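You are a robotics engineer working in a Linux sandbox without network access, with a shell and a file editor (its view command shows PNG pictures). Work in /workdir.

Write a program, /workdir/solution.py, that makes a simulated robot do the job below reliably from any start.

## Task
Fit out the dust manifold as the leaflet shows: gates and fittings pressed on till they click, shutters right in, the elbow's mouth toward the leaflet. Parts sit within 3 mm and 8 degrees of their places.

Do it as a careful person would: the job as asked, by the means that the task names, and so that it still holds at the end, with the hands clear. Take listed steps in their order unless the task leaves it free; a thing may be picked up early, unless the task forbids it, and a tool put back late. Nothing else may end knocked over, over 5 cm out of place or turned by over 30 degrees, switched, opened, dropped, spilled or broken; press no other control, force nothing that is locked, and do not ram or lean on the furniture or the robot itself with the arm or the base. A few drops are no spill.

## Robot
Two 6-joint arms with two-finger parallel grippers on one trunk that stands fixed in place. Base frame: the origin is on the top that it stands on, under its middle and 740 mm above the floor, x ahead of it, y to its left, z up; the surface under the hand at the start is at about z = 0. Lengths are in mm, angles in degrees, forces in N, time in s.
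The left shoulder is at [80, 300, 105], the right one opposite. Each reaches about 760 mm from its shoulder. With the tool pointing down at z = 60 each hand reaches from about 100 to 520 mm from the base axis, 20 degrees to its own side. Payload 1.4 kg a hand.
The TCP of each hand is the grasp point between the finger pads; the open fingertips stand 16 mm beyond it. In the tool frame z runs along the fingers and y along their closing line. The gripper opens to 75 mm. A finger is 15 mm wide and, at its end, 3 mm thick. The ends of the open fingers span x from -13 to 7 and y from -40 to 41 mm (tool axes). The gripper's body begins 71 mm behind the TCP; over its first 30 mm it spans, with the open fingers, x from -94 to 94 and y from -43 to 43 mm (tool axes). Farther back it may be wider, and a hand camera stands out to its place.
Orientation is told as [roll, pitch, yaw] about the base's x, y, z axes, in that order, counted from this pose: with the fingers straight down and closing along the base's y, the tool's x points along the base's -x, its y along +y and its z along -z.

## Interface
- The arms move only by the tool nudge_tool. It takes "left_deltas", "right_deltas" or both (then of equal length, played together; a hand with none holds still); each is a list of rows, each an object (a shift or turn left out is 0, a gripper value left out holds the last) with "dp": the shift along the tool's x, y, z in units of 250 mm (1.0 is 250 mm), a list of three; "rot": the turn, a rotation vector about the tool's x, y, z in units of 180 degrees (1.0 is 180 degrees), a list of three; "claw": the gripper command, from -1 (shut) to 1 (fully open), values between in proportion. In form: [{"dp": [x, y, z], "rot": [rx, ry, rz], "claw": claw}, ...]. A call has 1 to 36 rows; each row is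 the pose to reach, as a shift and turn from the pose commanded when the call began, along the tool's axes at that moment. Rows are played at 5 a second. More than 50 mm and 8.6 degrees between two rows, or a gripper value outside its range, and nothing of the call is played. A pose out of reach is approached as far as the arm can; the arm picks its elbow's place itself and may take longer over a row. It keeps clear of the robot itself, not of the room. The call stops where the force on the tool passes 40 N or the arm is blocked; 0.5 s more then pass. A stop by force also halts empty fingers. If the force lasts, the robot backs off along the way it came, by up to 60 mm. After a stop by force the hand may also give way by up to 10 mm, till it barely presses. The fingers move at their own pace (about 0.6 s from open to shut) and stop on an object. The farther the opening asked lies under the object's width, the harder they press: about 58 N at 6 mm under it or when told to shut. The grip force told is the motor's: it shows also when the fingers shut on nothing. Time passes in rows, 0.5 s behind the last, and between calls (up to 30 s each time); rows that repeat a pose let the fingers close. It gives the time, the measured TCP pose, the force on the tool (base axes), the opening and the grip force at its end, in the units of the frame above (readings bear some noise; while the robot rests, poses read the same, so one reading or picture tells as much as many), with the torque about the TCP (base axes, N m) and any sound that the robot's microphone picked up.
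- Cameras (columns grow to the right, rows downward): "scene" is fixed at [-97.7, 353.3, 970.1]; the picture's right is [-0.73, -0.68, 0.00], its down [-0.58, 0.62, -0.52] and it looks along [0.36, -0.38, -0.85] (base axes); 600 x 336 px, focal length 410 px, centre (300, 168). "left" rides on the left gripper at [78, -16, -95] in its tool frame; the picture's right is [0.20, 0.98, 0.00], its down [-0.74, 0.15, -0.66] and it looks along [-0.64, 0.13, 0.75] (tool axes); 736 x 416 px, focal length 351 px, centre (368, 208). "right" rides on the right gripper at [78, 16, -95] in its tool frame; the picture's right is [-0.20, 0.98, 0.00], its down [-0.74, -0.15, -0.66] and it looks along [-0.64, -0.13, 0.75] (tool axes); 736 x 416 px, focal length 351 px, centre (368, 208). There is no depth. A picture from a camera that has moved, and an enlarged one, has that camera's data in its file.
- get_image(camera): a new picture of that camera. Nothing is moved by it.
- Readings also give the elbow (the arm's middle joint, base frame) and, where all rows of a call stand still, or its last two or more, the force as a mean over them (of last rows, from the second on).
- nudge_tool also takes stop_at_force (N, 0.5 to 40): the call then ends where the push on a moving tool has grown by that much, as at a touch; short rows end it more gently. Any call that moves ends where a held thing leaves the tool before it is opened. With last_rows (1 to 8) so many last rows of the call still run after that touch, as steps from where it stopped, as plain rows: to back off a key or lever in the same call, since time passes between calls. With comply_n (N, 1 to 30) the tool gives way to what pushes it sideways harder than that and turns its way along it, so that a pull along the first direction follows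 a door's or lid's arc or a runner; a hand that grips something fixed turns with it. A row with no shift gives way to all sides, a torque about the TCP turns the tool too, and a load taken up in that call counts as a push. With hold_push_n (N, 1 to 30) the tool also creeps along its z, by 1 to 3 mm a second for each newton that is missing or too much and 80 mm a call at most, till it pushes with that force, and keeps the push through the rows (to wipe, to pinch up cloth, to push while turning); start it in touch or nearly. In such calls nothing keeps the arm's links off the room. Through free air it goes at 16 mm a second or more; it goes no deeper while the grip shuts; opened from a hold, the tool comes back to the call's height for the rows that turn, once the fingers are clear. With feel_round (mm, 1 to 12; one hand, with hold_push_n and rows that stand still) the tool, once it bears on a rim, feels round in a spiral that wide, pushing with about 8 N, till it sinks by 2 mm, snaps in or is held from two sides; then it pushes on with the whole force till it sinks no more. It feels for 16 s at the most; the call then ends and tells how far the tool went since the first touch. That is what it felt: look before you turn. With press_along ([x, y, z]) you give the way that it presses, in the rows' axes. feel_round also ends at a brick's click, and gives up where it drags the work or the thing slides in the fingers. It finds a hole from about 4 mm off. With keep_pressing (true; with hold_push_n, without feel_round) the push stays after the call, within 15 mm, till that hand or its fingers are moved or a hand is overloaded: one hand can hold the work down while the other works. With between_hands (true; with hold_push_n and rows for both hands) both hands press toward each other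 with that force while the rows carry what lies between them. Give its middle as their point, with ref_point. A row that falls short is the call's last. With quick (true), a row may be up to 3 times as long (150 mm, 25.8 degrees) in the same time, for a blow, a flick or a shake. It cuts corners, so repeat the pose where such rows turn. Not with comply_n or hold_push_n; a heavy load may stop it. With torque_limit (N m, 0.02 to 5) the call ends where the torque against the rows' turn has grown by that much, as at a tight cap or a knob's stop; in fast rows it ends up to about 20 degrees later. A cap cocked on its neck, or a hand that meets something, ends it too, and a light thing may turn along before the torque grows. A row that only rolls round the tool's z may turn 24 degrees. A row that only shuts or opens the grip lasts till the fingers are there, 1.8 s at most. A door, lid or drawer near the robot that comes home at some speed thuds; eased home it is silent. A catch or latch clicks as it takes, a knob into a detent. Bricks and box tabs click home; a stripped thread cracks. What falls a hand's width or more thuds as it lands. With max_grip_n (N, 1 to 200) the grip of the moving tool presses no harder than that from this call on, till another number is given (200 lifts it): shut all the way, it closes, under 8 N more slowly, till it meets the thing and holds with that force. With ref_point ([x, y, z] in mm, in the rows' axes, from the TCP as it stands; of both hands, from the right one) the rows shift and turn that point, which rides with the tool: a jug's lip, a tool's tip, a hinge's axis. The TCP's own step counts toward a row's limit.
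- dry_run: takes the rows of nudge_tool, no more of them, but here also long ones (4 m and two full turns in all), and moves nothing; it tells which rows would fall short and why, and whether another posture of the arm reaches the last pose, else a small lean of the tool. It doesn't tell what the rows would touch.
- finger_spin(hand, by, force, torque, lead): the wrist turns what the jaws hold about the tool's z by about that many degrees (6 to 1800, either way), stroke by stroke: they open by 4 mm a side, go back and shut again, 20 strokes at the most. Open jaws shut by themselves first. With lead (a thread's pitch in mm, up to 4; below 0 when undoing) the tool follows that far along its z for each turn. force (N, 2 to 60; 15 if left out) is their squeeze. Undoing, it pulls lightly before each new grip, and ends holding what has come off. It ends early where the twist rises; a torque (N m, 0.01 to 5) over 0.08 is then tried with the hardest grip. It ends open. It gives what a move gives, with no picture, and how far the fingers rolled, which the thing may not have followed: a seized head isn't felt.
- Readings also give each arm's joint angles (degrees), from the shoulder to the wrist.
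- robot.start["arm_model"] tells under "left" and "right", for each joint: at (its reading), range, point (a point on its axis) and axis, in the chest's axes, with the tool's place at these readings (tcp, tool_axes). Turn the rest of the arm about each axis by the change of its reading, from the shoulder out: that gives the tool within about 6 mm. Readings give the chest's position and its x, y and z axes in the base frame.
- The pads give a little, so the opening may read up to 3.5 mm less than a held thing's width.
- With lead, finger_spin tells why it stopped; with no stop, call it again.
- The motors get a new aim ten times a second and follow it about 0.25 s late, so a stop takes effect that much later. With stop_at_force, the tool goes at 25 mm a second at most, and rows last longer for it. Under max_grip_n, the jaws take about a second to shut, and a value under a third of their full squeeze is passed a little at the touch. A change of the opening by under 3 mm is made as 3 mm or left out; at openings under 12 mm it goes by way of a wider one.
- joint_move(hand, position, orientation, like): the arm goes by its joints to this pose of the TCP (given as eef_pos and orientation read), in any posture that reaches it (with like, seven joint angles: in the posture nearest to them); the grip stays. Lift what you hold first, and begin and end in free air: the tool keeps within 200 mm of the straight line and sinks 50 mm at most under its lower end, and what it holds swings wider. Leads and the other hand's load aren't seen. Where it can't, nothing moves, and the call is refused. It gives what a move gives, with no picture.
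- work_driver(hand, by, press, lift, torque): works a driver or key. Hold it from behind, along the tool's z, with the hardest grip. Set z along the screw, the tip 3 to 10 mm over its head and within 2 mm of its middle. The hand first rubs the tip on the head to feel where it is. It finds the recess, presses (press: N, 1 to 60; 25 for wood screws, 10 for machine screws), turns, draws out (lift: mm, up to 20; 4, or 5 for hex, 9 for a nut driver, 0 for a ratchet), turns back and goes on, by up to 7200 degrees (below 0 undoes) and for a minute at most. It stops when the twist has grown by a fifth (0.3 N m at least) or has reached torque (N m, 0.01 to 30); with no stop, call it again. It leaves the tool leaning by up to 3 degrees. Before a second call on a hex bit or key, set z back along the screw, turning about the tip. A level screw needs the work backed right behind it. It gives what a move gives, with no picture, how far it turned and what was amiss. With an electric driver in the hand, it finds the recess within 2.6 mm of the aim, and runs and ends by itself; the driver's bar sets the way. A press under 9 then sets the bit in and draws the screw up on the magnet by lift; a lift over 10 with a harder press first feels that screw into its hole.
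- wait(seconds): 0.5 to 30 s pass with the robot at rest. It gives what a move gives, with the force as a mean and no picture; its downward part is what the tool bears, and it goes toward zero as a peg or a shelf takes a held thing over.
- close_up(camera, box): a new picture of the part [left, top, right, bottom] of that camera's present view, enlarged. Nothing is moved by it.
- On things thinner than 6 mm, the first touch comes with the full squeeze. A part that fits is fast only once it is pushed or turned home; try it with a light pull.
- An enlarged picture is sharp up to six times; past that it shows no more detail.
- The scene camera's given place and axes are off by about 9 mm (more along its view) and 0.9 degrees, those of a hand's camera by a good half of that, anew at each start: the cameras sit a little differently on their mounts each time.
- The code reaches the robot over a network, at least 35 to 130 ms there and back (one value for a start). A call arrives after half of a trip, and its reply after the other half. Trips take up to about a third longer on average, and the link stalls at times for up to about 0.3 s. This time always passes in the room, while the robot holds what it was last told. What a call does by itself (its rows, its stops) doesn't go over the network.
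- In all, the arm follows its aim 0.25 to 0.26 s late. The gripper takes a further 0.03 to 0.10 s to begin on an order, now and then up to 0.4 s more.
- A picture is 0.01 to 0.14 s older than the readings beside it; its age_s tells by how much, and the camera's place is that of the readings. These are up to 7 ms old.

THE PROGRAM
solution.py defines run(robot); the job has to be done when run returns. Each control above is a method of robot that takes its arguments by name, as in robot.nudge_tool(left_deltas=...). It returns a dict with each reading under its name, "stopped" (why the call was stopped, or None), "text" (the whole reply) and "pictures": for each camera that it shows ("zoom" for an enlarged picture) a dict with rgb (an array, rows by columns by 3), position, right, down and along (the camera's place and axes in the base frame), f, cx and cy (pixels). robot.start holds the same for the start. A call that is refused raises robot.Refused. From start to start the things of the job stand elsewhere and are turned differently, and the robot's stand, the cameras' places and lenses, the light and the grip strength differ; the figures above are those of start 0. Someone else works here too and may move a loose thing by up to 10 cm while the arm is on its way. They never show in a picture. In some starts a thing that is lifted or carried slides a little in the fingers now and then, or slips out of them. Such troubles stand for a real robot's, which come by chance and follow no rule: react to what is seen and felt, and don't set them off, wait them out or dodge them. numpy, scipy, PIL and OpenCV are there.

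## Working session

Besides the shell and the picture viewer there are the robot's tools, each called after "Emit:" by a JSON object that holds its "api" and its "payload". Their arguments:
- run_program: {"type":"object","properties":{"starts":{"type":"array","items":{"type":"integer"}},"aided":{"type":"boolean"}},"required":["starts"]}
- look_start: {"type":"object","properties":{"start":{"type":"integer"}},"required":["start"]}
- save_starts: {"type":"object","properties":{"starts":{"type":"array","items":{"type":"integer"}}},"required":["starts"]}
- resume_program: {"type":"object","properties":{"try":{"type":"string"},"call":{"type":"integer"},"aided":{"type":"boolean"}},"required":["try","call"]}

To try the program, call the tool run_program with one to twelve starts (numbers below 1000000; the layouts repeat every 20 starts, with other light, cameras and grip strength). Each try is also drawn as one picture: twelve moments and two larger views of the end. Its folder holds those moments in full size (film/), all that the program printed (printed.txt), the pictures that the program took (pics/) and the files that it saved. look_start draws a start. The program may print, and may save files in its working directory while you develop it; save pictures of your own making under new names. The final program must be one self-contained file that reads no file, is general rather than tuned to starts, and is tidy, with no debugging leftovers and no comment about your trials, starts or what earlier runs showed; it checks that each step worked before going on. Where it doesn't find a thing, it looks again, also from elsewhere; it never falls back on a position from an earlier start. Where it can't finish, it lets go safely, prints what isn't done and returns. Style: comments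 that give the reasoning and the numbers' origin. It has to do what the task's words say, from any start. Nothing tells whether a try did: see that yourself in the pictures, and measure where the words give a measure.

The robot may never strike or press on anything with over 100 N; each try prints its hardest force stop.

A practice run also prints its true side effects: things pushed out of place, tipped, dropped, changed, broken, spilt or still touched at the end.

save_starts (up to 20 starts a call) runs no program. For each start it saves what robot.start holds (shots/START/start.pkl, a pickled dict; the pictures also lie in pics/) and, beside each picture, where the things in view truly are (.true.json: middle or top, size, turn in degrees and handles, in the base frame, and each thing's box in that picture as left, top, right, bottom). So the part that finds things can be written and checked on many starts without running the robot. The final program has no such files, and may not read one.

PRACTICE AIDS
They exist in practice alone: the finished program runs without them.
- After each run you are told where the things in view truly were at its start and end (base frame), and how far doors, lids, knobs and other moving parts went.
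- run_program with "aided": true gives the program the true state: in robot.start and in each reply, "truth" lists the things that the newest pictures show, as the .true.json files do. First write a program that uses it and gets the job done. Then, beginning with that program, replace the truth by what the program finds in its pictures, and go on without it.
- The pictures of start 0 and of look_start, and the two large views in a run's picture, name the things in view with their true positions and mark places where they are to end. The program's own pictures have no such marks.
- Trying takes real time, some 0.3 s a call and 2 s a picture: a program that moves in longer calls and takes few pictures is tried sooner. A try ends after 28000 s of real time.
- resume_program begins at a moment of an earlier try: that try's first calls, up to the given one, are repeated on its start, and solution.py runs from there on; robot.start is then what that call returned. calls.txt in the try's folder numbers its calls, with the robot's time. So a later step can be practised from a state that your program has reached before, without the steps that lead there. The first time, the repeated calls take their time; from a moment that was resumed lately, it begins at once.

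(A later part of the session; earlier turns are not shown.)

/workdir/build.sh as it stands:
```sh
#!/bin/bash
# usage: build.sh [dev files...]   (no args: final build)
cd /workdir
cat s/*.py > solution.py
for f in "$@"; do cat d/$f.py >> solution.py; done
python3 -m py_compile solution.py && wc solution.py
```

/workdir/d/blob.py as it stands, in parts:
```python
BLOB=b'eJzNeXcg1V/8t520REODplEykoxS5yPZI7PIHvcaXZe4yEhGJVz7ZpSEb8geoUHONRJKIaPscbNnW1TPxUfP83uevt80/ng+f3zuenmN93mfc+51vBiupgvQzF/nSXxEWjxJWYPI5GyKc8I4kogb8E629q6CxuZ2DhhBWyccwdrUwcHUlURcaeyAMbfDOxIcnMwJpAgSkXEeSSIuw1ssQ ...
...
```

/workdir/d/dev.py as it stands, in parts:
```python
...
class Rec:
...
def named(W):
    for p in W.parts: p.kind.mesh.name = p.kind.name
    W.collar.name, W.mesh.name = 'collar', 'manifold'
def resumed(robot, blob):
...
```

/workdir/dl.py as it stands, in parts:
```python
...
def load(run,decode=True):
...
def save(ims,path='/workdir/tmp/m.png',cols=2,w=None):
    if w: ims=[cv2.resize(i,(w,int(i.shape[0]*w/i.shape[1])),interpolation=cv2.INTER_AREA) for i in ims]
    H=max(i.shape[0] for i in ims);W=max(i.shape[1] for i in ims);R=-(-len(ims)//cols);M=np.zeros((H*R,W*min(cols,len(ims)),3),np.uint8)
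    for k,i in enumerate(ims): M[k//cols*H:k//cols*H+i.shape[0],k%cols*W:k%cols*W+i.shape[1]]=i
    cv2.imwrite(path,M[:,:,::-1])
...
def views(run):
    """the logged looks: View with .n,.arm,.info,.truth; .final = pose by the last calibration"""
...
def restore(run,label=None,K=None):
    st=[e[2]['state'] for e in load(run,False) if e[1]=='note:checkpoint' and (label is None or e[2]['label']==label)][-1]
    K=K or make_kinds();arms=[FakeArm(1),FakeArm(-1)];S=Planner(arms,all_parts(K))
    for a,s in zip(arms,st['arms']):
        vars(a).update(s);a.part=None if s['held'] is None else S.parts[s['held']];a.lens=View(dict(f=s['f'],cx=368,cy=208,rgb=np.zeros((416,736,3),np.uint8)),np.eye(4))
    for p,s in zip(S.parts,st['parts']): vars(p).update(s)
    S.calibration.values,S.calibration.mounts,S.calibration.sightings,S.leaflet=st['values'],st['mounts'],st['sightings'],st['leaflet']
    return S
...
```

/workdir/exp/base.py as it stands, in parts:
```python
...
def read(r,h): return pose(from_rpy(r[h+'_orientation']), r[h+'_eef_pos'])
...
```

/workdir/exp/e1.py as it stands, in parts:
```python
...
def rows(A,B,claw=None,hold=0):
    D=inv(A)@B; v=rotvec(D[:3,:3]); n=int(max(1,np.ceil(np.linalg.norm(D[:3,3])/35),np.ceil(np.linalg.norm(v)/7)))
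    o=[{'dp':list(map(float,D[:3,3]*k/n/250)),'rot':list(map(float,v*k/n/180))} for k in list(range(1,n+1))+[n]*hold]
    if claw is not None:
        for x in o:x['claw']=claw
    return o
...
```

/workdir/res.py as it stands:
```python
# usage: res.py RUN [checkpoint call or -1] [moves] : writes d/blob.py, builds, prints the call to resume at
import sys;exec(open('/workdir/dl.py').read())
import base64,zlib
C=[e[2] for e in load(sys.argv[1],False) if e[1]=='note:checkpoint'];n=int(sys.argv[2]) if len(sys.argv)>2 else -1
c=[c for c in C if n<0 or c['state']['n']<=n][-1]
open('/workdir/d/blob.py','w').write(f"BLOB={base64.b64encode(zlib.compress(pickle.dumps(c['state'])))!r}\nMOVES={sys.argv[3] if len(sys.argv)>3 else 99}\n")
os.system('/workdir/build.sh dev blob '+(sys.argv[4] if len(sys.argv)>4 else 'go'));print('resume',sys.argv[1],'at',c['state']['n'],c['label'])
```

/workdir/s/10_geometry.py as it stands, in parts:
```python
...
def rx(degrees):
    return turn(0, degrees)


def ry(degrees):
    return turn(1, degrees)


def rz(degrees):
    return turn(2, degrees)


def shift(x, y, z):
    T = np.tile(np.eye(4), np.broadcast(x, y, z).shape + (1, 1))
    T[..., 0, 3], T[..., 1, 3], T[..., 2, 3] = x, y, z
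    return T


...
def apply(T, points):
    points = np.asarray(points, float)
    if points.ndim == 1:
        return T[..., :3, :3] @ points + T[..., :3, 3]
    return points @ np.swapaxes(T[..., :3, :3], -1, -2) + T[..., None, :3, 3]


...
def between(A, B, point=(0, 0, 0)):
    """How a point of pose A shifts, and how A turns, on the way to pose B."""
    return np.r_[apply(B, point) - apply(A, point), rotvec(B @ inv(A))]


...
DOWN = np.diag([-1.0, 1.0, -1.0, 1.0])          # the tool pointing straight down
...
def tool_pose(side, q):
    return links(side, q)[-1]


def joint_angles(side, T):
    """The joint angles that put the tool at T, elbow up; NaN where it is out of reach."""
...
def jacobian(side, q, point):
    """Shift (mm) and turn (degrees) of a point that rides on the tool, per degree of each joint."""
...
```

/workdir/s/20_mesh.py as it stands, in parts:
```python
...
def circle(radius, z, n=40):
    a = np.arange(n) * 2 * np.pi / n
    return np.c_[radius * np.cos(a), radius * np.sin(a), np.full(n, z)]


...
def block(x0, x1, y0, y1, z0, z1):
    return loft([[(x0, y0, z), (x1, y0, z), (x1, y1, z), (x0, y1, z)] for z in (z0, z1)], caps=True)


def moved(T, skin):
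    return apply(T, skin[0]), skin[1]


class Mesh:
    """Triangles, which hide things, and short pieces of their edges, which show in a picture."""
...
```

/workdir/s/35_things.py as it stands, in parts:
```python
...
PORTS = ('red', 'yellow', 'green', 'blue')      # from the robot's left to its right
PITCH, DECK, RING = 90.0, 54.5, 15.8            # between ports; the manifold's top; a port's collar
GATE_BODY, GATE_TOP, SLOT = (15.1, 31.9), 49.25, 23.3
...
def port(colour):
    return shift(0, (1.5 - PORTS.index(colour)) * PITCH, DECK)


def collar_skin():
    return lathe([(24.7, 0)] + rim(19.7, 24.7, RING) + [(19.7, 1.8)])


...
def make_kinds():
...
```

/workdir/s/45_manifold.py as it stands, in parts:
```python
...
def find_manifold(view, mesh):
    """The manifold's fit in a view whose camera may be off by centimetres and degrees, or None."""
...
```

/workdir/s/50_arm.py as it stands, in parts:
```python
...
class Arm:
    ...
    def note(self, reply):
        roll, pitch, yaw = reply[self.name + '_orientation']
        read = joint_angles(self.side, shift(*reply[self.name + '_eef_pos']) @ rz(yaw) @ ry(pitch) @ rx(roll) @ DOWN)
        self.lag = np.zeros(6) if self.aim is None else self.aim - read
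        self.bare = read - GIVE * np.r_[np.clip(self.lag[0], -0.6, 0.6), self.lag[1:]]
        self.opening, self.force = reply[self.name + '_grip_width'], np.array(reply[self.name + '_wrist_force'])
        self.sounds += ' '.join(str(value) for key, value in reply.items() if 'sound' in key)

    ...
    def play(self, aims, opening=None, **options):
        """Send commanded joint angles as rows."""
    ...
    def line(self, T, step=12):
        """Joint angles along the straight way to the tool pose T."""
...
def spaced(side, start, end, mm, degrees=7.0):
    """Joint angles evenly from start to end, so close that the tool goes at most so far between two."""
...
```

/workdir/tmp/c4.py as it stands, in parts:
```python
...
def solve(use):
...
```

Emit:
{"api": "resume_program", "payload": {"try": "013_start1", "call": 81, "aided": true}}

```text
start 1: the program ran to its end; ended at 673 s after 317 calls; force stops 0; side effects: none; picture: runs/015_start1/film.png
truly, at the start (base frame, mm): gate shutter middle [271.0, 31.0, 10.0], turned -110.0 degrees; gate shutter middle [265.0, -89.0, 10.0], turned -77.0 degrees; gate shutter middle [244.0, 349.0, 10.0], turned 33.0 degrees; gate shutter middle [323.0, -339.0, 10.0], turned -58.0 degrees; red blast gate middle [345.0, -177.0, 25.0], turned -157.0 degrees; black elbow middle [522.0, 278.0, 23.0], turned 101.0 degrees; yellow blast gate middle [366.0, -13.0, 25.0], turned -94.0 degrees; grey reducer middle [484.0, -423.0, 21.0], turned 38.0 degrees; green blast gate middle [245.0, -192.0, 25.0], turned 126.0 degrees; ribbed hose cuff middle [231.0, 238.0, 27.0], turned -167.0 degrees; blue blast gate middle [357.0, 170.0, 25.0], turned 168.0 degrees; blanking cap middle [267.0, -489.0,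 12.0], turned -75.0 degrees; pointed infill middle [380.0, -546.0, 10.0], turned 0.0 degrees; pointed infill middle [500.0, -546.0, 10.0], turned 0.0 degrees; under bar middle [438.0, -596.0, 10.0], turned 0.0 degrees; leaflet middle [656.0, -70.0, 133.0], turned -89.0 degrees
truly, at the end (base frame, mm): gate shutter middle [271.0, 31.0, 10.0], turned -110.0 degrees; gate shutter middle [265.0, -89.0, 10.0], turned -77.0 degrees; gate shutter middle [244.0, 349.0, 10.0], turned 33.0 degrees; gate shutter middle [323.0, -339.0, 10.0], turned -58.0 degrees; red blast gate middle [345.0, -177.0, 25.0], turned -157.0 degrees; black elbow middle [522.0, 278.0, 23.0], turned 101.0 degrees; grey reducer middle [484.0, -423.0, 21.0], turned 38.0 degrees; green blast gate middle [245.0, -192.0, 25.0], turned 126.0 degrees; ribbed hose cuff middle [231.0, 238.0, 27.0], turned -167.0 degrees; blue blast gate middle [357.0, 170.0, 25.0], turned 168.0 degrees; leaflet middle [656.0, -70.0, 133.0], turned -89.0 degrees; model slat middle [346.0, 609.0, 5.0], turned 0.0 degrees; model slat middle [354.0, 656.0, 5.0], turned 0.0 degrees; model slat middle [342.0, 703.0, 5.0], turned 0.0 degrees
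done 398 673.5 226.5491852760315
```

```bash
cd /workdir; export OMP_NUM_THREADS=1 OPENBLAS_NUM_THREADS=1; cat > tmp/plot.py <<'E'
import numpy as np,cv2
def plot(series,w=600,h=300,title='',dots=False):
    im=np.full((h,w,3),255,np.uint8);X=np.concatenate([s[0] for s in series]);Y=np.concatenate([s[1] for s in series])
    x0,x1,y0,y1=X.min(),X.max(),Y.min(),Y.max();f=lambda x,y:(int(35+(x-x0)/(x1-x0+1e-9)*(w-45)),int(h-20-(y-y0)/(y1-y0+1e-9)*(h-40)))
    def ticks(a,b):
        s=10**np.floor(np.log10((b-a)/2+1e-9));s*=2 if (b-a)/s>10 else 1;return np.arange(np.ceil(a/s)*s,b,s)
    for x in ticks(x0,x1): cv2.line(im,f(x,y0),f(x,y1),(225,225,225));cv2.putText(im,f'{x:.3g}',(f(x,0)[0]-8,h-5),0,.35,(0,0,0))
    for y in ticks(y0,y1): cv2.line(im,f(x0,y),f(x1,y),(225,225,225));cv2.putText(im,f'{round(y,6):.3g}',(2,f(x0,y)[1]+3),0,.35,(0,0,0))
    for s,c in zip(series,[(200,0,0),(0,130,0),(0,0,220),(200,120,0),(150,0,150),(0,150,150)]*3):
        p=[f(x,y) for x,y in zip(*s)]
        if not dots: cv2.polylines(im,[np.array(p)],False,c,1,cv2.LINE_AA)
        else:
            for u in p: cv2.circle(im,u,2,c,-1)
    return cv2.putText(im,title,(40,13),0,.45,(0,0,0))
E
cat > tmp/t41.py <<'E'
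exec(open('/workdir/dl.py').read());exec(open('/workdir/tmp/plot.py').read())
L=load('015_start1',False);ph=None;R=[];D={};P={1:[],2:[]}
for n,name,kw,r in L:
    if name in('note:ramp','note:dither','note:pulse'): ph=name
    if name=='note:play' and ph=='note:ramp': R.append((kw['aim'],kw['lag']))
    if name=='note:d': D.setdefault(kw['setting'],[]).append(kw['lag'])
    if name=='note:p': P[kw['hold']].append((kw['a'],kw['went']))
R=np.array(R);ims=[]
for j in range(6):
    ims.append(plot([(R[:,0,j]-R[0,0,j],R[:,0,j]-R[:,1,j]-R[0,0,j])],title=f'J{j+1} read vs aim'))
for j in range(6):
    ims.append(plot([(np.array(P[h])[:,0,j],np.array(P[h])[:,1,j]) for h in (1,2)],title=f'J{j+1} pulse',dots=True))
for k,v in D.items(): print(k,'mean',np.mean(v,0),'sd',np.std(v,0))
save(ims,cols=3)
E
python3 tmp/t41.py
```

```text
(1, 24, 2.2, 0.6) mean [-0.06 -0.39  0.24 -0.23 -0.19 -0.13] sd [0.14 0.31 0.75 0.35 0.19 0.12]
(2, 14, 1.7, 0.6) mean [-0.   -0.45  0.01 -0.23  0.06  0.  ] sd [0.05 0.34 0.54 0.33 0.07 0.08]
(2, 8, 1.6, 0.7) mean [-0.01 -0.38 -0.14 -0.23  0.02 -0.01] sd [0.07 0.35 0.53 0.35 0.09 0.09]
(1, 12, 2.0, 0.8) mean [-0.05 -0.46  0.01 -0.28 -0.11  0.02] sd [0.12 0.25 0.6  0.3  0.23 0.2 ]
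```

View /workdir/tmp/m.png

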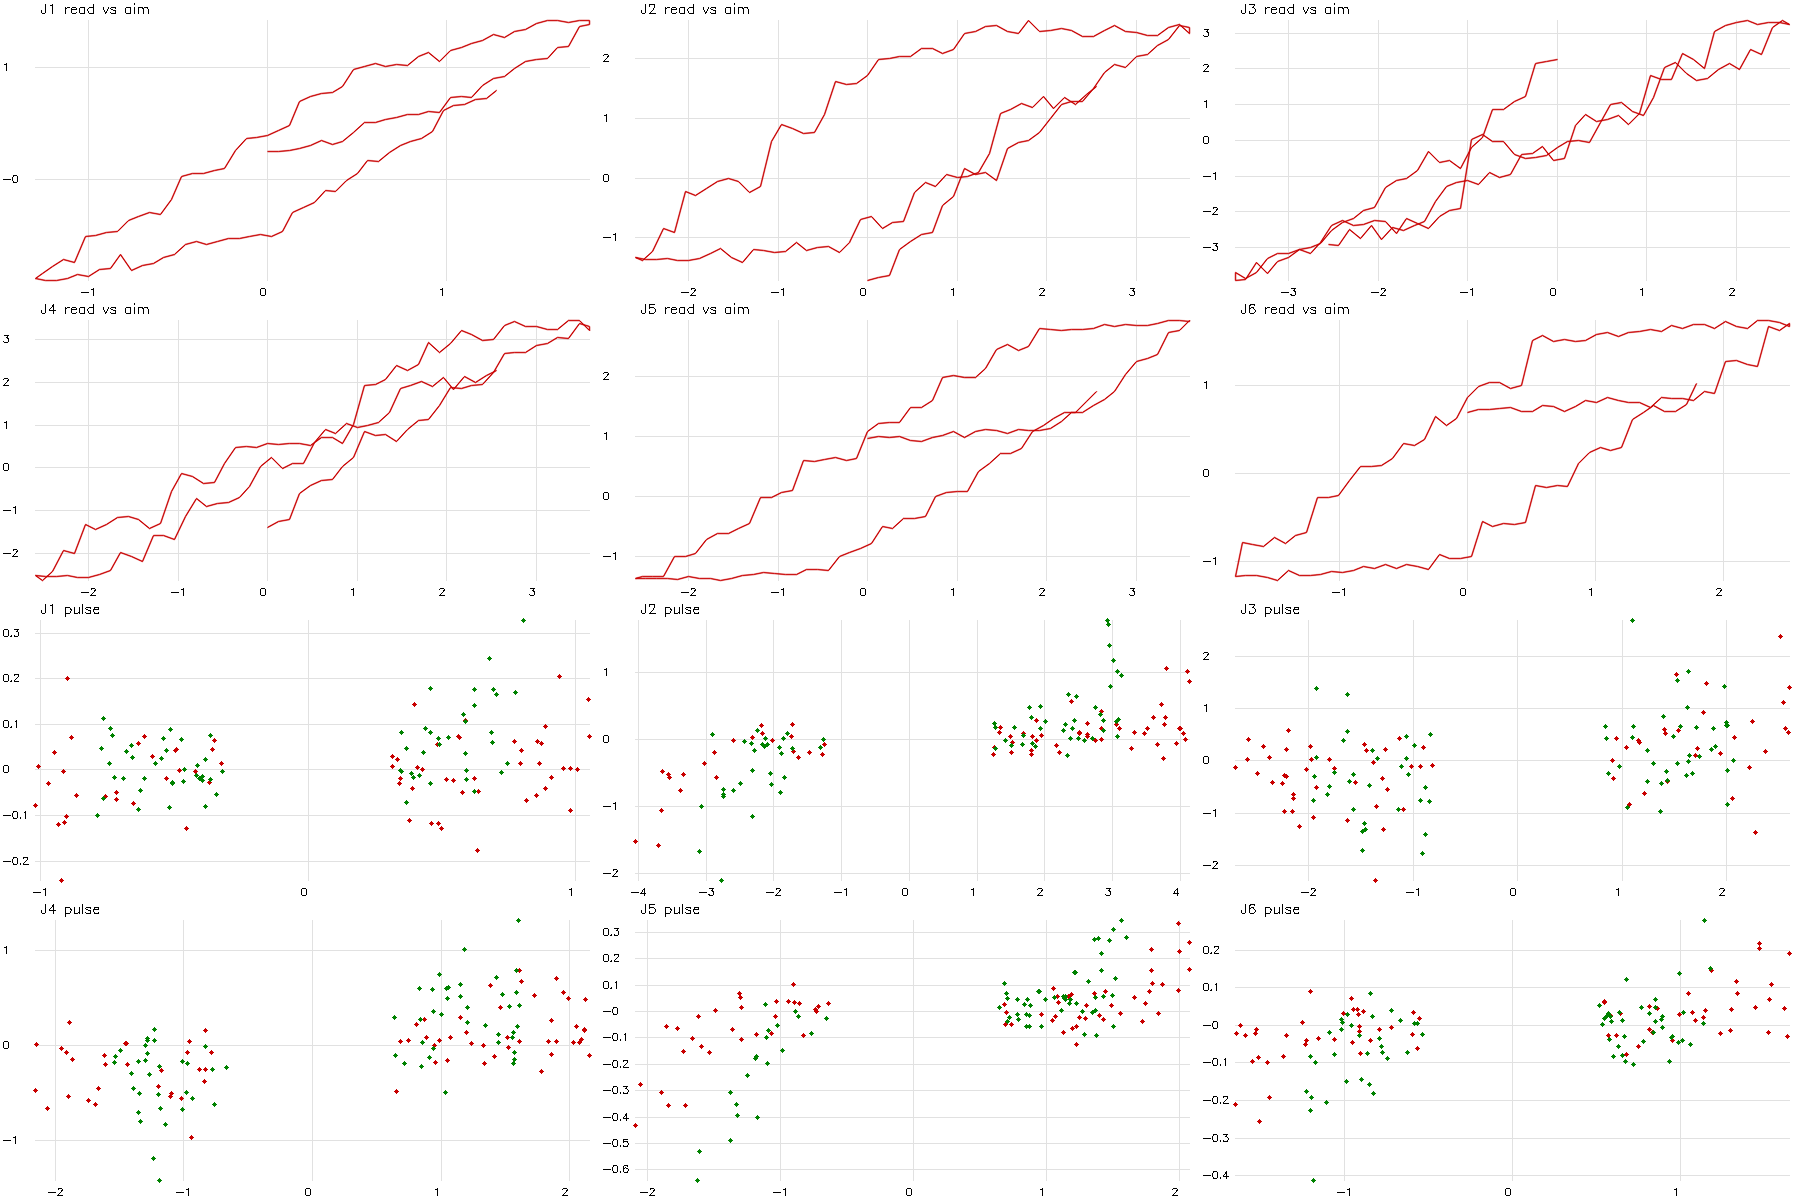

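```bash
cd /workdir; export OMP_NUM_THREADS=1 OPENBLAS_NUM_THREADS=1; cat > tmp/t42.py <<'E'
exec(open('/workdir/dl.py').read());exec(open('/workdir/tmp/plot.py').read())
L=load('015_start1',False);ph=None;R=[];k=0
for n,name,kw,r in L:
    if name in('note:ramp','note:dither','note:pulse'): ph=name
    if name=='nudge_tool': last=r
    if name=='note:play' and ph=='note:ramp':
        R.append((kw['aim'],kw['aim']-kw['lag'],np.array(last['right_joint angles'])[:6]));k+=1
        if 28<k<50: print(kw['aim'][1:4],(kw['aim']-kw['lag']),last['right_joint angles'],last['right_eef_pos'],last['right_orientation'],last['right_elbow'],last['right_wrist_force'],last['chest position'] if k==30 else '')
print(last.keys())
E
python3 tmp/t42.py
```

```text
[46.5  35.26 75.53] [ 40.32  45.46  35.2   75.21 -17.82 -34.49] [40.3, 45.6, 0.0, 36.2, 75.4, 107.8, 34.5] [460.5, 4.2, 148.9] [-0.8, -28.7, 2.4] [219.0, -165.0, 290.2] [-2.3, -2.2, -1.1] 
[46.62 35.14 75.65] [ 40.49  45.69  34.72  75.56 -17.78 -34.53] [40.5, 45.6, 0.0, 36.2, 75.5, 107.8, 34.5] [459.2, 5.3, 148.4] [-0.9, -28.5, 2.6] [219.0, -163.9, 289.8] [-0.8, 0.2, -0.5] [0.0, 0.0, 104.9]
[46.74 35.02 75.77] [ 40.51  45.66  34.72  75.48 -17.61 -34.46] [40.5, 45.6, 0.0, 36.2, 75.5, 107.6, 34.5] [458.8, 5.8, 148.1] [-0.8, -28.4, 2.7] [219.0, -163.9, 289.8] [-1.2, -0.6, -0.6] 
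[46.74 35.02 75.77] [ 40.55  45.56  34.92  75.39 -17.63 -34.49] [40.5, 45.6, 0.0, 36.2, 75.5, 107.6, 34.5] [458.5, 5.9, 148.0] [-0.8, -28.4, 2.7] [219.0, -163.9, 289.8] [-1.4, -1.0, -0.9] 
[46.62 35.14 75.65] [ 40.55  45.72  34.75  75.64 -17.62 -34.44] [40.5, 45.7, 0.0, 36.2, 75.5, 107.6, 34.4] [458.3, 5.8, 147.9] [-0.9, -28.3, 2.8] [219.0, -163.9, 289.8] [-1.7, -1.6, -0.7] 
[46.5  35.26 75.53] [ 40.54  45.67  34.94  75.62 -17.61 -34.43] [40.5, 45.7, 0.0, 36.2, 75.6, 107.7, 34.5] [458.3, 5.6, 148.0] [-0.9, -28.3, 2.8] [219.0, -163.9, 289.8] [-2.0, -2.0, -1.1] 
[46.38 35.38 75.41] [ 40.55  45.53  35.31  75.42 -17.67 -34.42] [40.5, 45.7, 0.0, 36.2, 75.6, 107.7, 34.5] [458.4, 5.6, 148.1] [-0.9, -28.4, 2.8] [219.0, -163.9, 289.8] [-0.7, -1.6, -0.7] 
[46.26 35.5  75.29] [ 40.55  45.52  35.47  75.42 -17.71 -34.51] [40.5, 45.7, 0.0, 36.2, 75.6, 107.7, 34.5] [458.4, 5.5, 148.0] [-0.9, -28.4, 2.7] [219.0, -163.9, 289.8] [-1.6, -1.2, -0.8] 
[46.14 35.62 75.17] [ 40.52  45.58  35.45  75.49 -17.7  -34.49] [40.5, 45.6, 0.0, 36.2, 75.6, 107.7, 34.5] [458.6, 5.4, 148.1] [-0.9, -28.4, 2.7] [219.0, -163.9, 289.8] [-1.4, 0.2, -0.4] 
[46.02 35.74 75.05] [ 40.47  45.59  35.56  75.48 -17.68 -34.44] [40.5, 45.7, 0.0, 36.2, 75.6, 107.7, 34.5] [458.9, 5.1, 148.1] [-0.9, -28.4, 2.7] [219.0, -163.9, 289.8] [-0.8, -1.6, -0.1] 
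[45.9  35.86 74.93] [ 40.45  45.7   35.46  75.62 -17.71 -34.51] [40.4, 45.7, 0.0, 36.2, 75.5, 107.7, 34.5] [459.1, 5.0, 148.2] [-0.9, -28.4, 2.6] [219.1, -165.0, 290.0] [0.2, -1.1, 0.5] 
[45.78 35.98 74.81] [ 40.4   45.61  35.76  75.5  -17.69 -34.46] [40.4, 45.7, 0.0, 36.2, 75.5, 107.7, 34.5] [459.3, 4.6, 148.1] [-0.9, -28.4, 2.6] [219.1, -165.0, 290.0] [-1.3, -1.6, -1.1] 
[45.66 36.1  74.69] [ 40.42  45.51  36.23  75.17 -17.76 -34.46] [40.4, 45.6, 0.0, 36.4, 75.3, 107.8, 34.5] [459.6, 4.9, 147.5] [-0.9, -28.5, 2.6] [219.1, -165.0, 290.0] [-0.8, -1.3, 0.8] 
[45.54 36.22 74.57] [ 40.37  45.51  36.38  75.16 -17.77 -34.51] [40.4, 45.6, 0.0, 36.4, 75.3, 107.8, 34.5] [459.9, 4.5, 147.4] [-0.9, -28.5, 2.5] [219.1, -165.0, 290.0] [-1.6, -2.2, -1.3] 
[45.42 36.34 74.45] [ 40.34  45.61  36.24  75.31 -17.77 -34.48] [40.4, 45.6, 0.0, 36.3, 75.3, 107.8, 34.6] [460.1, 4.4, 147.7] [-0.9, -28.5, 2.5] [219.1, -165.0, 290.0] [-1.0, -0.3, 0.4] 
[45.3  36.46 74.33] [ 40.31  45.65  36.27  75.38 -17.79 -34.54] [40.3, 45.6, 0.0, 36.4, 75.3, 107.8, 34.5] [460.3, 4.1, 147.8] [-0.9, -28.5, 2.4] [219.1, -165.0, 290.0] [-0.8, -1.2, -1.1] 
[45.18 36.58 74.21] [ 40.28  45.61  36.37  75.09 -17.77 -34.53] [40.3, 45.6, 0.0, 36.3, 75.1, 107.8, 34.5] [461.2, 4.6, 148.1] [-0.7, -28.7, 2.3] [219.1, -165.0, 290.0] [0.8, 1.1, -0.4] 
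[45.06 36.7  74.09] [ 40.19  45.6   36.34  74.87 -17.76 -34.54] [40.2, 45.6, 0.0, 36.3, 74.9, 107.8, 34.5] [462.4, 4.6, 148.6] [-0.5, -28.9, 2.1] [219.1, -165.0, 290.0] [1.2, 2.1, 1.4] 
[44.94 36.82 73.97] [ 40.27  45.79  36.    75.1  -18.05 -34.55] [40.3, 45.6, 0.0, 36.3, 74.9, 108.1, 34.6] [462.5, 4.5, 148.6] [-0.8, -29.0, 2.2] [219.1, -165.0, 290.0] [-0.5, -1.6, -2.0] 
[44.82 36.94 73.85] [ 40.23  45.56  36.42  74.59 -18.12 -34.6 ] [40.2, 45.6, 0.0, 36.3, 74.7, 108.1, 34.6] [463.5, 4.7, 149.0] [-0.6, -29.3, 2.0] [219.1, -165.0, 290.0] [1.6, 2.0, 1.5] 
[44.7  37.06 73.73] [ 40.15  45.6   36.31  74.46 -18.02 -34.56] [40.2, 45.6, 0.0, 36.3, 74.4, 108.1, 34.6] [464.4, 4.9, 149.3] [-0.4, -29.4, 1.9] [219.1, -165.0, 290.0] [1.0, 1.4, 0.1] 
dict_keys(['stopped', 'time_s', 'left_eef_pos', 'left_orientation', 'left_wrist_force', 'left_ft_torque', 'left_grip_width', 'left_finger_force', 'left_joint angles', 'left_elbow', 'right_eef_pos', 'right_orientation', 'right_wrist_force', 'right_ft_torque', 'right_grip_width', 'right_finger_force', 'right_joint angles', 'right_elbow', "right joints allow a turn about the tool's z of", 'chest position', 'chest axes', 'truth', 'pictures'])
```

```bash
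cd /workdir; export OMP_NUM_THREADS=1 OPENBLAS_NUM_THREADS=1; cat > tmp/t43.py <<'E'
exec(open('/workdir/dl.py').read())
for name,side in (('left',1),('right',-1)):
    A=[];B=[];P=[]
    for run in ('013_start1','013_start2','014_start1'):
      for n,nm,kw,r in load(run,False):
        if name+'_eef_pos' in r and (name+'_deltas' in kw):
            ro,p,y=r[name+'_orientation'];T=shift(*r[name+'_eef_pos'])@rz(y)@ry(p)@rx(ro)@DOWN
            A.append(joint_angles(side,T));B.append(np.array(r[name+'_joint angles'])[[0,1,3,4,5,6]]);P.append(T)
    A=np.array(A);B=np.array(B)
    co=np.array([np.polyfit(B[:,j],A[:,j],1) for j in range(6)]);print(name,len(A),co.T.round(3))
    Q=B*co[:,0].round()+(co[:,1]/90).round()*90
    print(' joint diff mean',(A-Q).mean(0),'sd',(A-Q).std(0))
    D=np.array([between(tool_pose(side,q),T) for q,T in zip(Q,P)]);print(' pose diff',D.mean(0),D.std(0))
E
python3 tmp/t43.py
```

```text
left 116 [[ -1.     1.     1.     1.     1.     1.  ]
 [ -0.     0.01  -0.03   0.01 -90.01   0.  ]]
 joint diff mean [-0.    0.01 -0.01  0.01  0.    0.  ] sd [0.04 0.06 0.08 0.07 0.05 0.06]
 pose diff [-0.   -0.    0.03 -0.    0.   -0.  ] [0.2  0.19 0.27 0.05 0.05 0.05]
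right 125 [[ 1.    1.    1.    1.   -1.   -1.  ]
 [-0.01  0.   -0.01  0.01 90.    0.  ]]
 joint diff mean [-0.    0.   -0.01  0.01 -0.   -0.  ] sd [0.04 0.05 0.08 0.07 0.04 0.05]
 pose diff [ 0.02 -0.02  0.04  0.    0.   -0.  ] [0.21 0.23 0.29 0.05 0.05 0.05]
```

```bash
cd /workdir; export OMP_NUM_THREADS=1 OPENBLAS_NUM_THREADS=1; python3 - <<'E'
import re
p='s/50_arm.py';s=open(p).read()
old=s[s.index("        roll, pitch, yaw = reply[self.name + '_orientation']"):s.index("        self.lag = np.zeros(6) if")]
new='''        # The joints are read to a tenth of a degree; the tool's pose is finer in place, and is blended in.
        a, side = reply[self.name + '_joint angles'], self.side
        read = np.array([-side * a[0], a[1], a[3], a[4], side * (a[5] - 90), side * a[6]])
        roll, pitch, yaw = reply[self.name + '_orientation']
        tool, noise = shift(*reply[self.name + '_eef_pos']) @ rz(yaw) @ ry(pitch) @ rx(roll) @ DOWN, np.repeat([3, 1.3], 3)
        J = jacobian(side, read, tool[:3, 3]) / noise[:, None]
        read += np.linalg.solve(J.T @ J + np.eye(6), J.T @ (between(tool_pose(side, read), tool) / noise))
'''
s=s.replace(old,new)
s=s.replace("""        self.sounds += ' '.join(str(value) for key, value in reply.items() if 'sound' in key)""","""        self.sounds += str(reply.get('heard', ''))""")
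open(p,'w').write(s)
E
sed -i 's/PITCH, DECK, RING = 90.0, 54.5, 15.8 /PITCH, DECK, RING = 90.0, 54.5, 15.8 /' s/35_things.py
cat > d/fric.py <<'E'
def run(robot):
    global _robot
    _robot = robot = Rec(robot); t0 = _time.time()
    W, stages = resumed(robot, BLOB); named(W)
    arm = W.arms[1]; rng = np.random.default_rng(1)
    W.go(arm, np.array([39., 27, 65, 56, -19, -35])); base = arm.aim.copy()
    band = np.array([.45, 1.75, 1.15, .9, .9, .7])
    def go(rows):
        arm.play([r for s, e in zip([arm.aim] + rows[:-1], rows) for r in spaced(arm.side, s, e, 140, 25)[1:]], quick=True)
    robot.note('dither')
    for hold, n, hi, lo in ((2, 12, 1.6, .7), (1, 16, 2.4, 1.0), (3, 8, 1.4, .7)):
        for k in range(14):
            c = base + rng.normal(0, .4, 6)
            go([c + (-1) ** i * a * band * (1, 1, -1, 1, 1, 1) for i, a in enumerate(np.linspace(hi, lo, n)) for _ in range(hold)] + [c] * 2)
            robot.note('d', setting=(hold, n, hi, lo), lag=arm.lag)
    for way in ((1, 1, -1, 1, 1, 1), (-1, -1, 1, -1, -1, -1)):
      for back, n in ((1.5, 1), (1.5, 4), (1.5, 10), (.6, 1), (.6, 4)):
        for k in range(10):
            c = base + rng.normal(0, .4, 6)
            b = c - np.array(way) * (2 * band + back)
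            go([b] * 3 + list(np.linspace(b + np.array(way) * 2 * band, c, n + 1)[1:]) + [c] * 2)
            robot.note('d', setting=('runup', way[0], back, n), lag=arm.lag)
    robot.note('pulse')
    for hold in (1, 2):
        for k in range(60):
            a = rng.choice([-1, 1], 6) * rng.uniform(.8, 2.8 if hold == 1 else 1.9, 6) * band
            c = arm.aim - arm.lag + np.array([0, -.5, 0, -.3, 0, 0])
            before = arm.aim - arm.lag
            a = np.where(np.abs(before - base) > 2, -np.sign(before - base) * np.abs(a), a)
            arm.play([c + a] * hold + [c], quick=True)
            robot.note('p', hold=hold, a=a, went=arm.aim - arm.lag - before)
    print('done', robot.n, robot.t, _time.time() - t0)
E
python3 res.py 013_start1 -1 0 fric
```

```text
  1777  12117 103063 solution.py
resume 013_start1 at 81 survey
```

Emit:
{"api": "resume_program", "payload": {"try": "013_start1", "call": 81}}

```text
start 1: the program ran to its end; ended at 772 s after 264 calls; force stops 0; side effects: none; picture: runs/016_start1/film.png
truly, at the start (base frame, mm): gate shutter middle [271.0, 31.0, 10.0], turned -110.0 degrees; gate shutter middle [265.0, -89.0, 10.0], turned -77.0 degrees; gate shutter middle [244.0, 349.0, 10.0], turned 33.0 degrees; gate shutter middle [323.0, -339.0, 10.0], turned -58.0 degrees; red blast gate middle [345.0, -177.0, 25.0], turned -157.0 degrees; black elbow middle [522.0, 278.0, 23.0], turned 101.0 degrees; yellow blast gate middle [366.0, -13.0, 25.0], turned -94.0 degrees; grey reducer middle [484.0, -423.0, 21.0], turned 38.0 degrees; green blast gate middle [245.0, -192.0, 25.0], turned 126.0 degrees; ribbed hose cuff middle [231.0, 238.0, 27.0], turned -167.0 degrees; blue blast gate middle [357.0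, 170.0, 25.0], turned 168.0 degrees; blanking cap middle [267.0, -489.0, 12.0], turned -75.0 degrees; pointed infill middle [380.0, -546.0, 10.0], turned 0.0 degrees; pointed infill middle [500.0, -546.0, 10.0], turned 0.0 degrees; under bar middle [438.0, -596.0, 10.0], turned 0.0 degrees; leaflet middle [656.0, -70.0, 133.0], turned -89.0 degrees
truly, at the end (base frame, mm): gate shutter middle [271.0, 31.0, 10.0], turned -110.0 degrees; gate shutter middle [265.0, -89.0, 10.0], turned -77.0 degrees; gate shutter middle [244.0, 349.0, 10.0], turned 33.0 degrees; gate shutter middle [323.0, -339.0, 10.0], turned -58.0 degrees; red blast gate middle [345.0, -177.0, 25.0], turned -157.0 degrees; black elbow middle [522.0, 278.0, 23.0], turned 101.0 degrees; grey reducer middle [484.0, -423.0, 21.0], turned 38.0 degrees; green blast gate middle [245.0, -192.0, 25.0], turned 126.0 degrees; ribbed hose cuff middle [231.0, 238.0, 27.0], turned -167.0 degrees; blue blast gate middle [357.0, 170.0, 25.0], turned 168.0 degrees; blanking cap middle [267.0, -489.0, 12.0], turned -75.0 degrees; leaflet middle [656.0, -70.0, 133.0], turned -89.0 degrees; model slat middle [346.0, 609.0, 5.0], turned 0.0 degrees; model slat middle [354.0, 656.0, 5.0], turned 0.0 degrees; model slat middle [342.0, 703.0, 5.0], turned 0.0 degrees
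done 345 771.5 200.63375520706177
```

```bash
cd /workdir; export OMP_NUM_THREADS=1 OPENBLAS_NUM_THREADS=1; cat > tmp/t41.py <<'E'
exec(open('/workdir/dl.py').read());exec(open('/workdir/tmp/plot.py').read())
L=load('016_start1',False);ph=None;R=[];D={};P={1:[],2:[]}
for n,name,kw,r in L:
    if name=='note:d': D.setdefault(kw['setting'],[]).append(kw['lag'])
    if name=='note:p': P[kw['hold']].append((kw['a'],kw['went']))
ims=[];q=np.array([39., 27, 65, 56, -19, -35]);J=jacobian(-1,q,tool_pose(-1,q)[:3,3])
for j in range(6):
    ims.append(plot([(np.array(P[h])[:,0,j],np.array(P[h])[:,1,j]) for h in (1,2)],title=f'J{j+1} pulse',dots=True))
for k,v in D.items(): print(k,'mean',np.mean(v,0),'sd',np.std(v,0),'tip',(np.array(v)@J[:3].T).std(0))
save(ims,cols=3)
E
python3 tmp/t41.py
```

```text
(2, 12, 1.6, 0.7) mean [ 0.04 -0.26 -0.26  0.06 -0.15 -0.  ] sd [0.06 0.16 0.3  0.2  0.09 0.09] tip [0.55 0.4  1.68]
(1, 16, 2.4, 1.0) mean [ 0.04 -0.24 -0.65  0.19 -0.17 -0.07] sd [0.12 0.12 0.29 0.14 0.17 0.26] tip [0.99 1.16 1.57]
(3, 8, 1.4, 0.7) mean [ 0.02 -0.16 -0.4   0.14 -0.08 -0.08] sd [0.08 0.19 0.52 0.31 0.08 0.09] tip [0.47 0.8  1.76]
('runup', 1, 1.5, 1) mean [ 0.28  1.05 -1.08  0.7   0.81  0.82] sd [0.08 0.23 0.38 0.26 0.13 0.14] tip [0.96 0.52 1.33]
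('runup', 1, 1.5, 4) mean [ 0.39  1.4  -1.47  0.99  0.77  0.84] sd [0.08 0.18 0.26 0.16 0.14 0.1 ] tip [0.52 0.75 0.64]
('runup', 1, 1.5, 10) mean [ 0.42  1.34 -1.28  0.92  0.75  0.86] sd [0.05 0.21 0.28 0.22 0.12 0.1 ] tip [0.38 0.59 0.95]
('runup', 1, 0.6, 1) mean [ 0.37  1.53 -1.68  0.97  0.81  0.85] sd [0.1  0.17 0.34 0.25 0.14 0.12] tip [0.69 0.77 0.82]
('runup', 1, 0.6, 4) mean [ 0.46  1.44 -1.5   1.    0.78  0.81] sd [0.1  0.11 0.3  0.25 0.11 0.11] tip [0.62 0.58 1.19]
('runup', -1, 1.5, 1) mean [-0.09 -1.44  0.6  -0.79 -1.05 -0.99] sd [0.12 0.44 0.73 0.41 0.13 0.12] tip [1.4  0.59 0.59]
('runup', -1, 1.5, 4) mean [-0.44 -1.81  0.89 -0.97 -0.96 -0.85] sd [0.09 0.2  0.32 0.24 0.14 0.08] tip [0.7  0.62 0.75]
('runup', -1, 1.5, 10) mean [-0.45 -1.82  0.94 -0.98 -1.03 -0.8 ] sd [0.06 0.18 0.31 0.23 0.1  0.08] tip [0.42 0.33 0.62]
('runup', -1, 0.6, 1) mean [-0.34 -1.8   1.07 -1.16 -1.01 -0.86] sd [0.14 0.2  0.33 0.32 0.17 0.14] tip [1.01 0.76 1.07]
('runup', -1, 0.6, 4) mean [-0.45 -1.77  0.8  -0.86 -0.99 -0.85] sd [0.08 0.15 0.22 0.19 0.16 0.12] tip [0.32 0.55 0.46]
```

View /workdir/tmp/m.png

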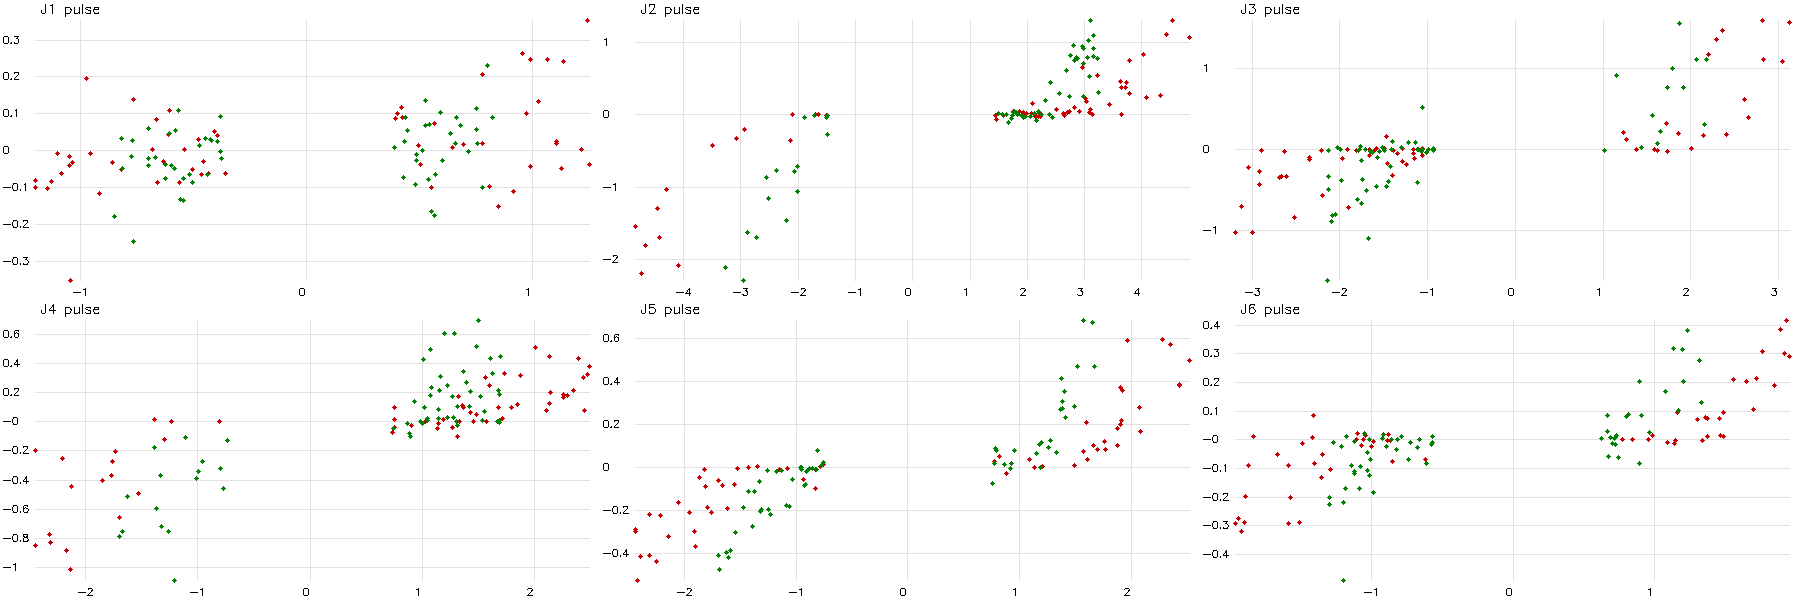

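```bash
cd /workdir; export OMP_NUM_THREADS=1 OPENBLAS_NUM_THREADS=1; cat > tmp/t44.py <<'E'
exec(open('/workdir/dl.py').read())
K=make_kinds();Z=[]
for i in range(10):
    S=restore(f'013_start{i}',None,K)
    Z.append([apply(p.pose,p.kind.mesh.corners)[:,2].min() if p.kind.name in('elbow','reducer') else apply(p.pose,p.kind.mesh.middle)[2]-p.kind.mesh.middle[2] for p in S.parts])
print(np.array(Z).round(1),np.mean(Z,0))
# manifold dims from the calibration views
V=[v for r in ('013_start1','013_start3','013_start6') for v in views(r) if v.phase=='cal'][::2]
for deck,fl in ((54.5,8),(55.5,8),(56.7,8),(56.7,10),(58,8),(58,10)):
    DECK=deck
    m=Mesh(block(-42, 42, -185, 185, fl, DECK), block(-58.4, 58.4, -185, 185, 0, fl),*[moved(port(c), collar_skin()) for c in PORTS]);m.middle=np.array([0,0,DECK])
    COLLARS = np.array([apply(port(colour), (0, 0, 0.6 * RING)) for colour in PORTS])
    sc=[find_manifold(v,m) for v in V];print(deck,fl,np.mean([f.score for f in sc if f]).round(3),np.mean([f.outline for f in sc if f]).round(3),sum(f is not None for f in sc))
E
python3 tmp/t44.py
```

```text
[[-1.8 -2.  -0.4 -1.7 -4.3 -2.5 -3.8 -4.9 -3.4 -1.4 -4.4 -2.5]
 [-1.2 -1.1 -6.5  1.5 -2.  -2.6  0.8 -4.   2.2 -3.3  1.1 -0.2]
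 [-0.6 -1.1  0.  -3.3 -2.7 -0.1 -7.2 -2.9  0.8  0.2 -1.7 -2. ]
 [-3.6 -0.6 -3.2 -0.8 -0.8 -2.5 -3.3 -3.8 -2.9 -2.5  0.5 -2.9]
 [-2.3  2.3  3.   2.2 -2.8 -2.9 -4.8 -1.9  1.5  4.   2.6 -1.9]
 [-1.1 -0.1  0.1  1.1 -2.4 -5.9 -1.8 -0.7 -7.8 -2.7 -0.2  0.7]
 [-2.1  0.  -1.5 -5.  -3.6 -4.9 -1.9 -3.5 -3.  -0.7 -0.  -1.2]
 [-1.5 -2.6  0.9  2.6 -0.4 -0.4 -2.6 -4.3 -6.8  1.3 -0.5 -0.9]
 [ 0.2  3.2 -5.1 -1.9 -0.2 -4.  -1.6 -2.9 -3.9 -3.8 -0.3 -1.5]
 [-2.1 -1.7 -3.4 -1.8 -1.7 -5.1 -3.2 -2.4  2.5 -2.4  0.2 -0.1]] [-1.62 -0.37 -1.6  -0.7  -2.1  -3.09 -2.93 -3.15 -2.07 -1.13 -0.27 -1.25]
54.5 8 0.446 0.4 15
55.5 8 0.446 0.357 15
56.7 8 0.438 0.28 15
56.7 10 0.445 0.38 15
58 8 0.419 0.241 15
58 10 0.443 0.3 15
```

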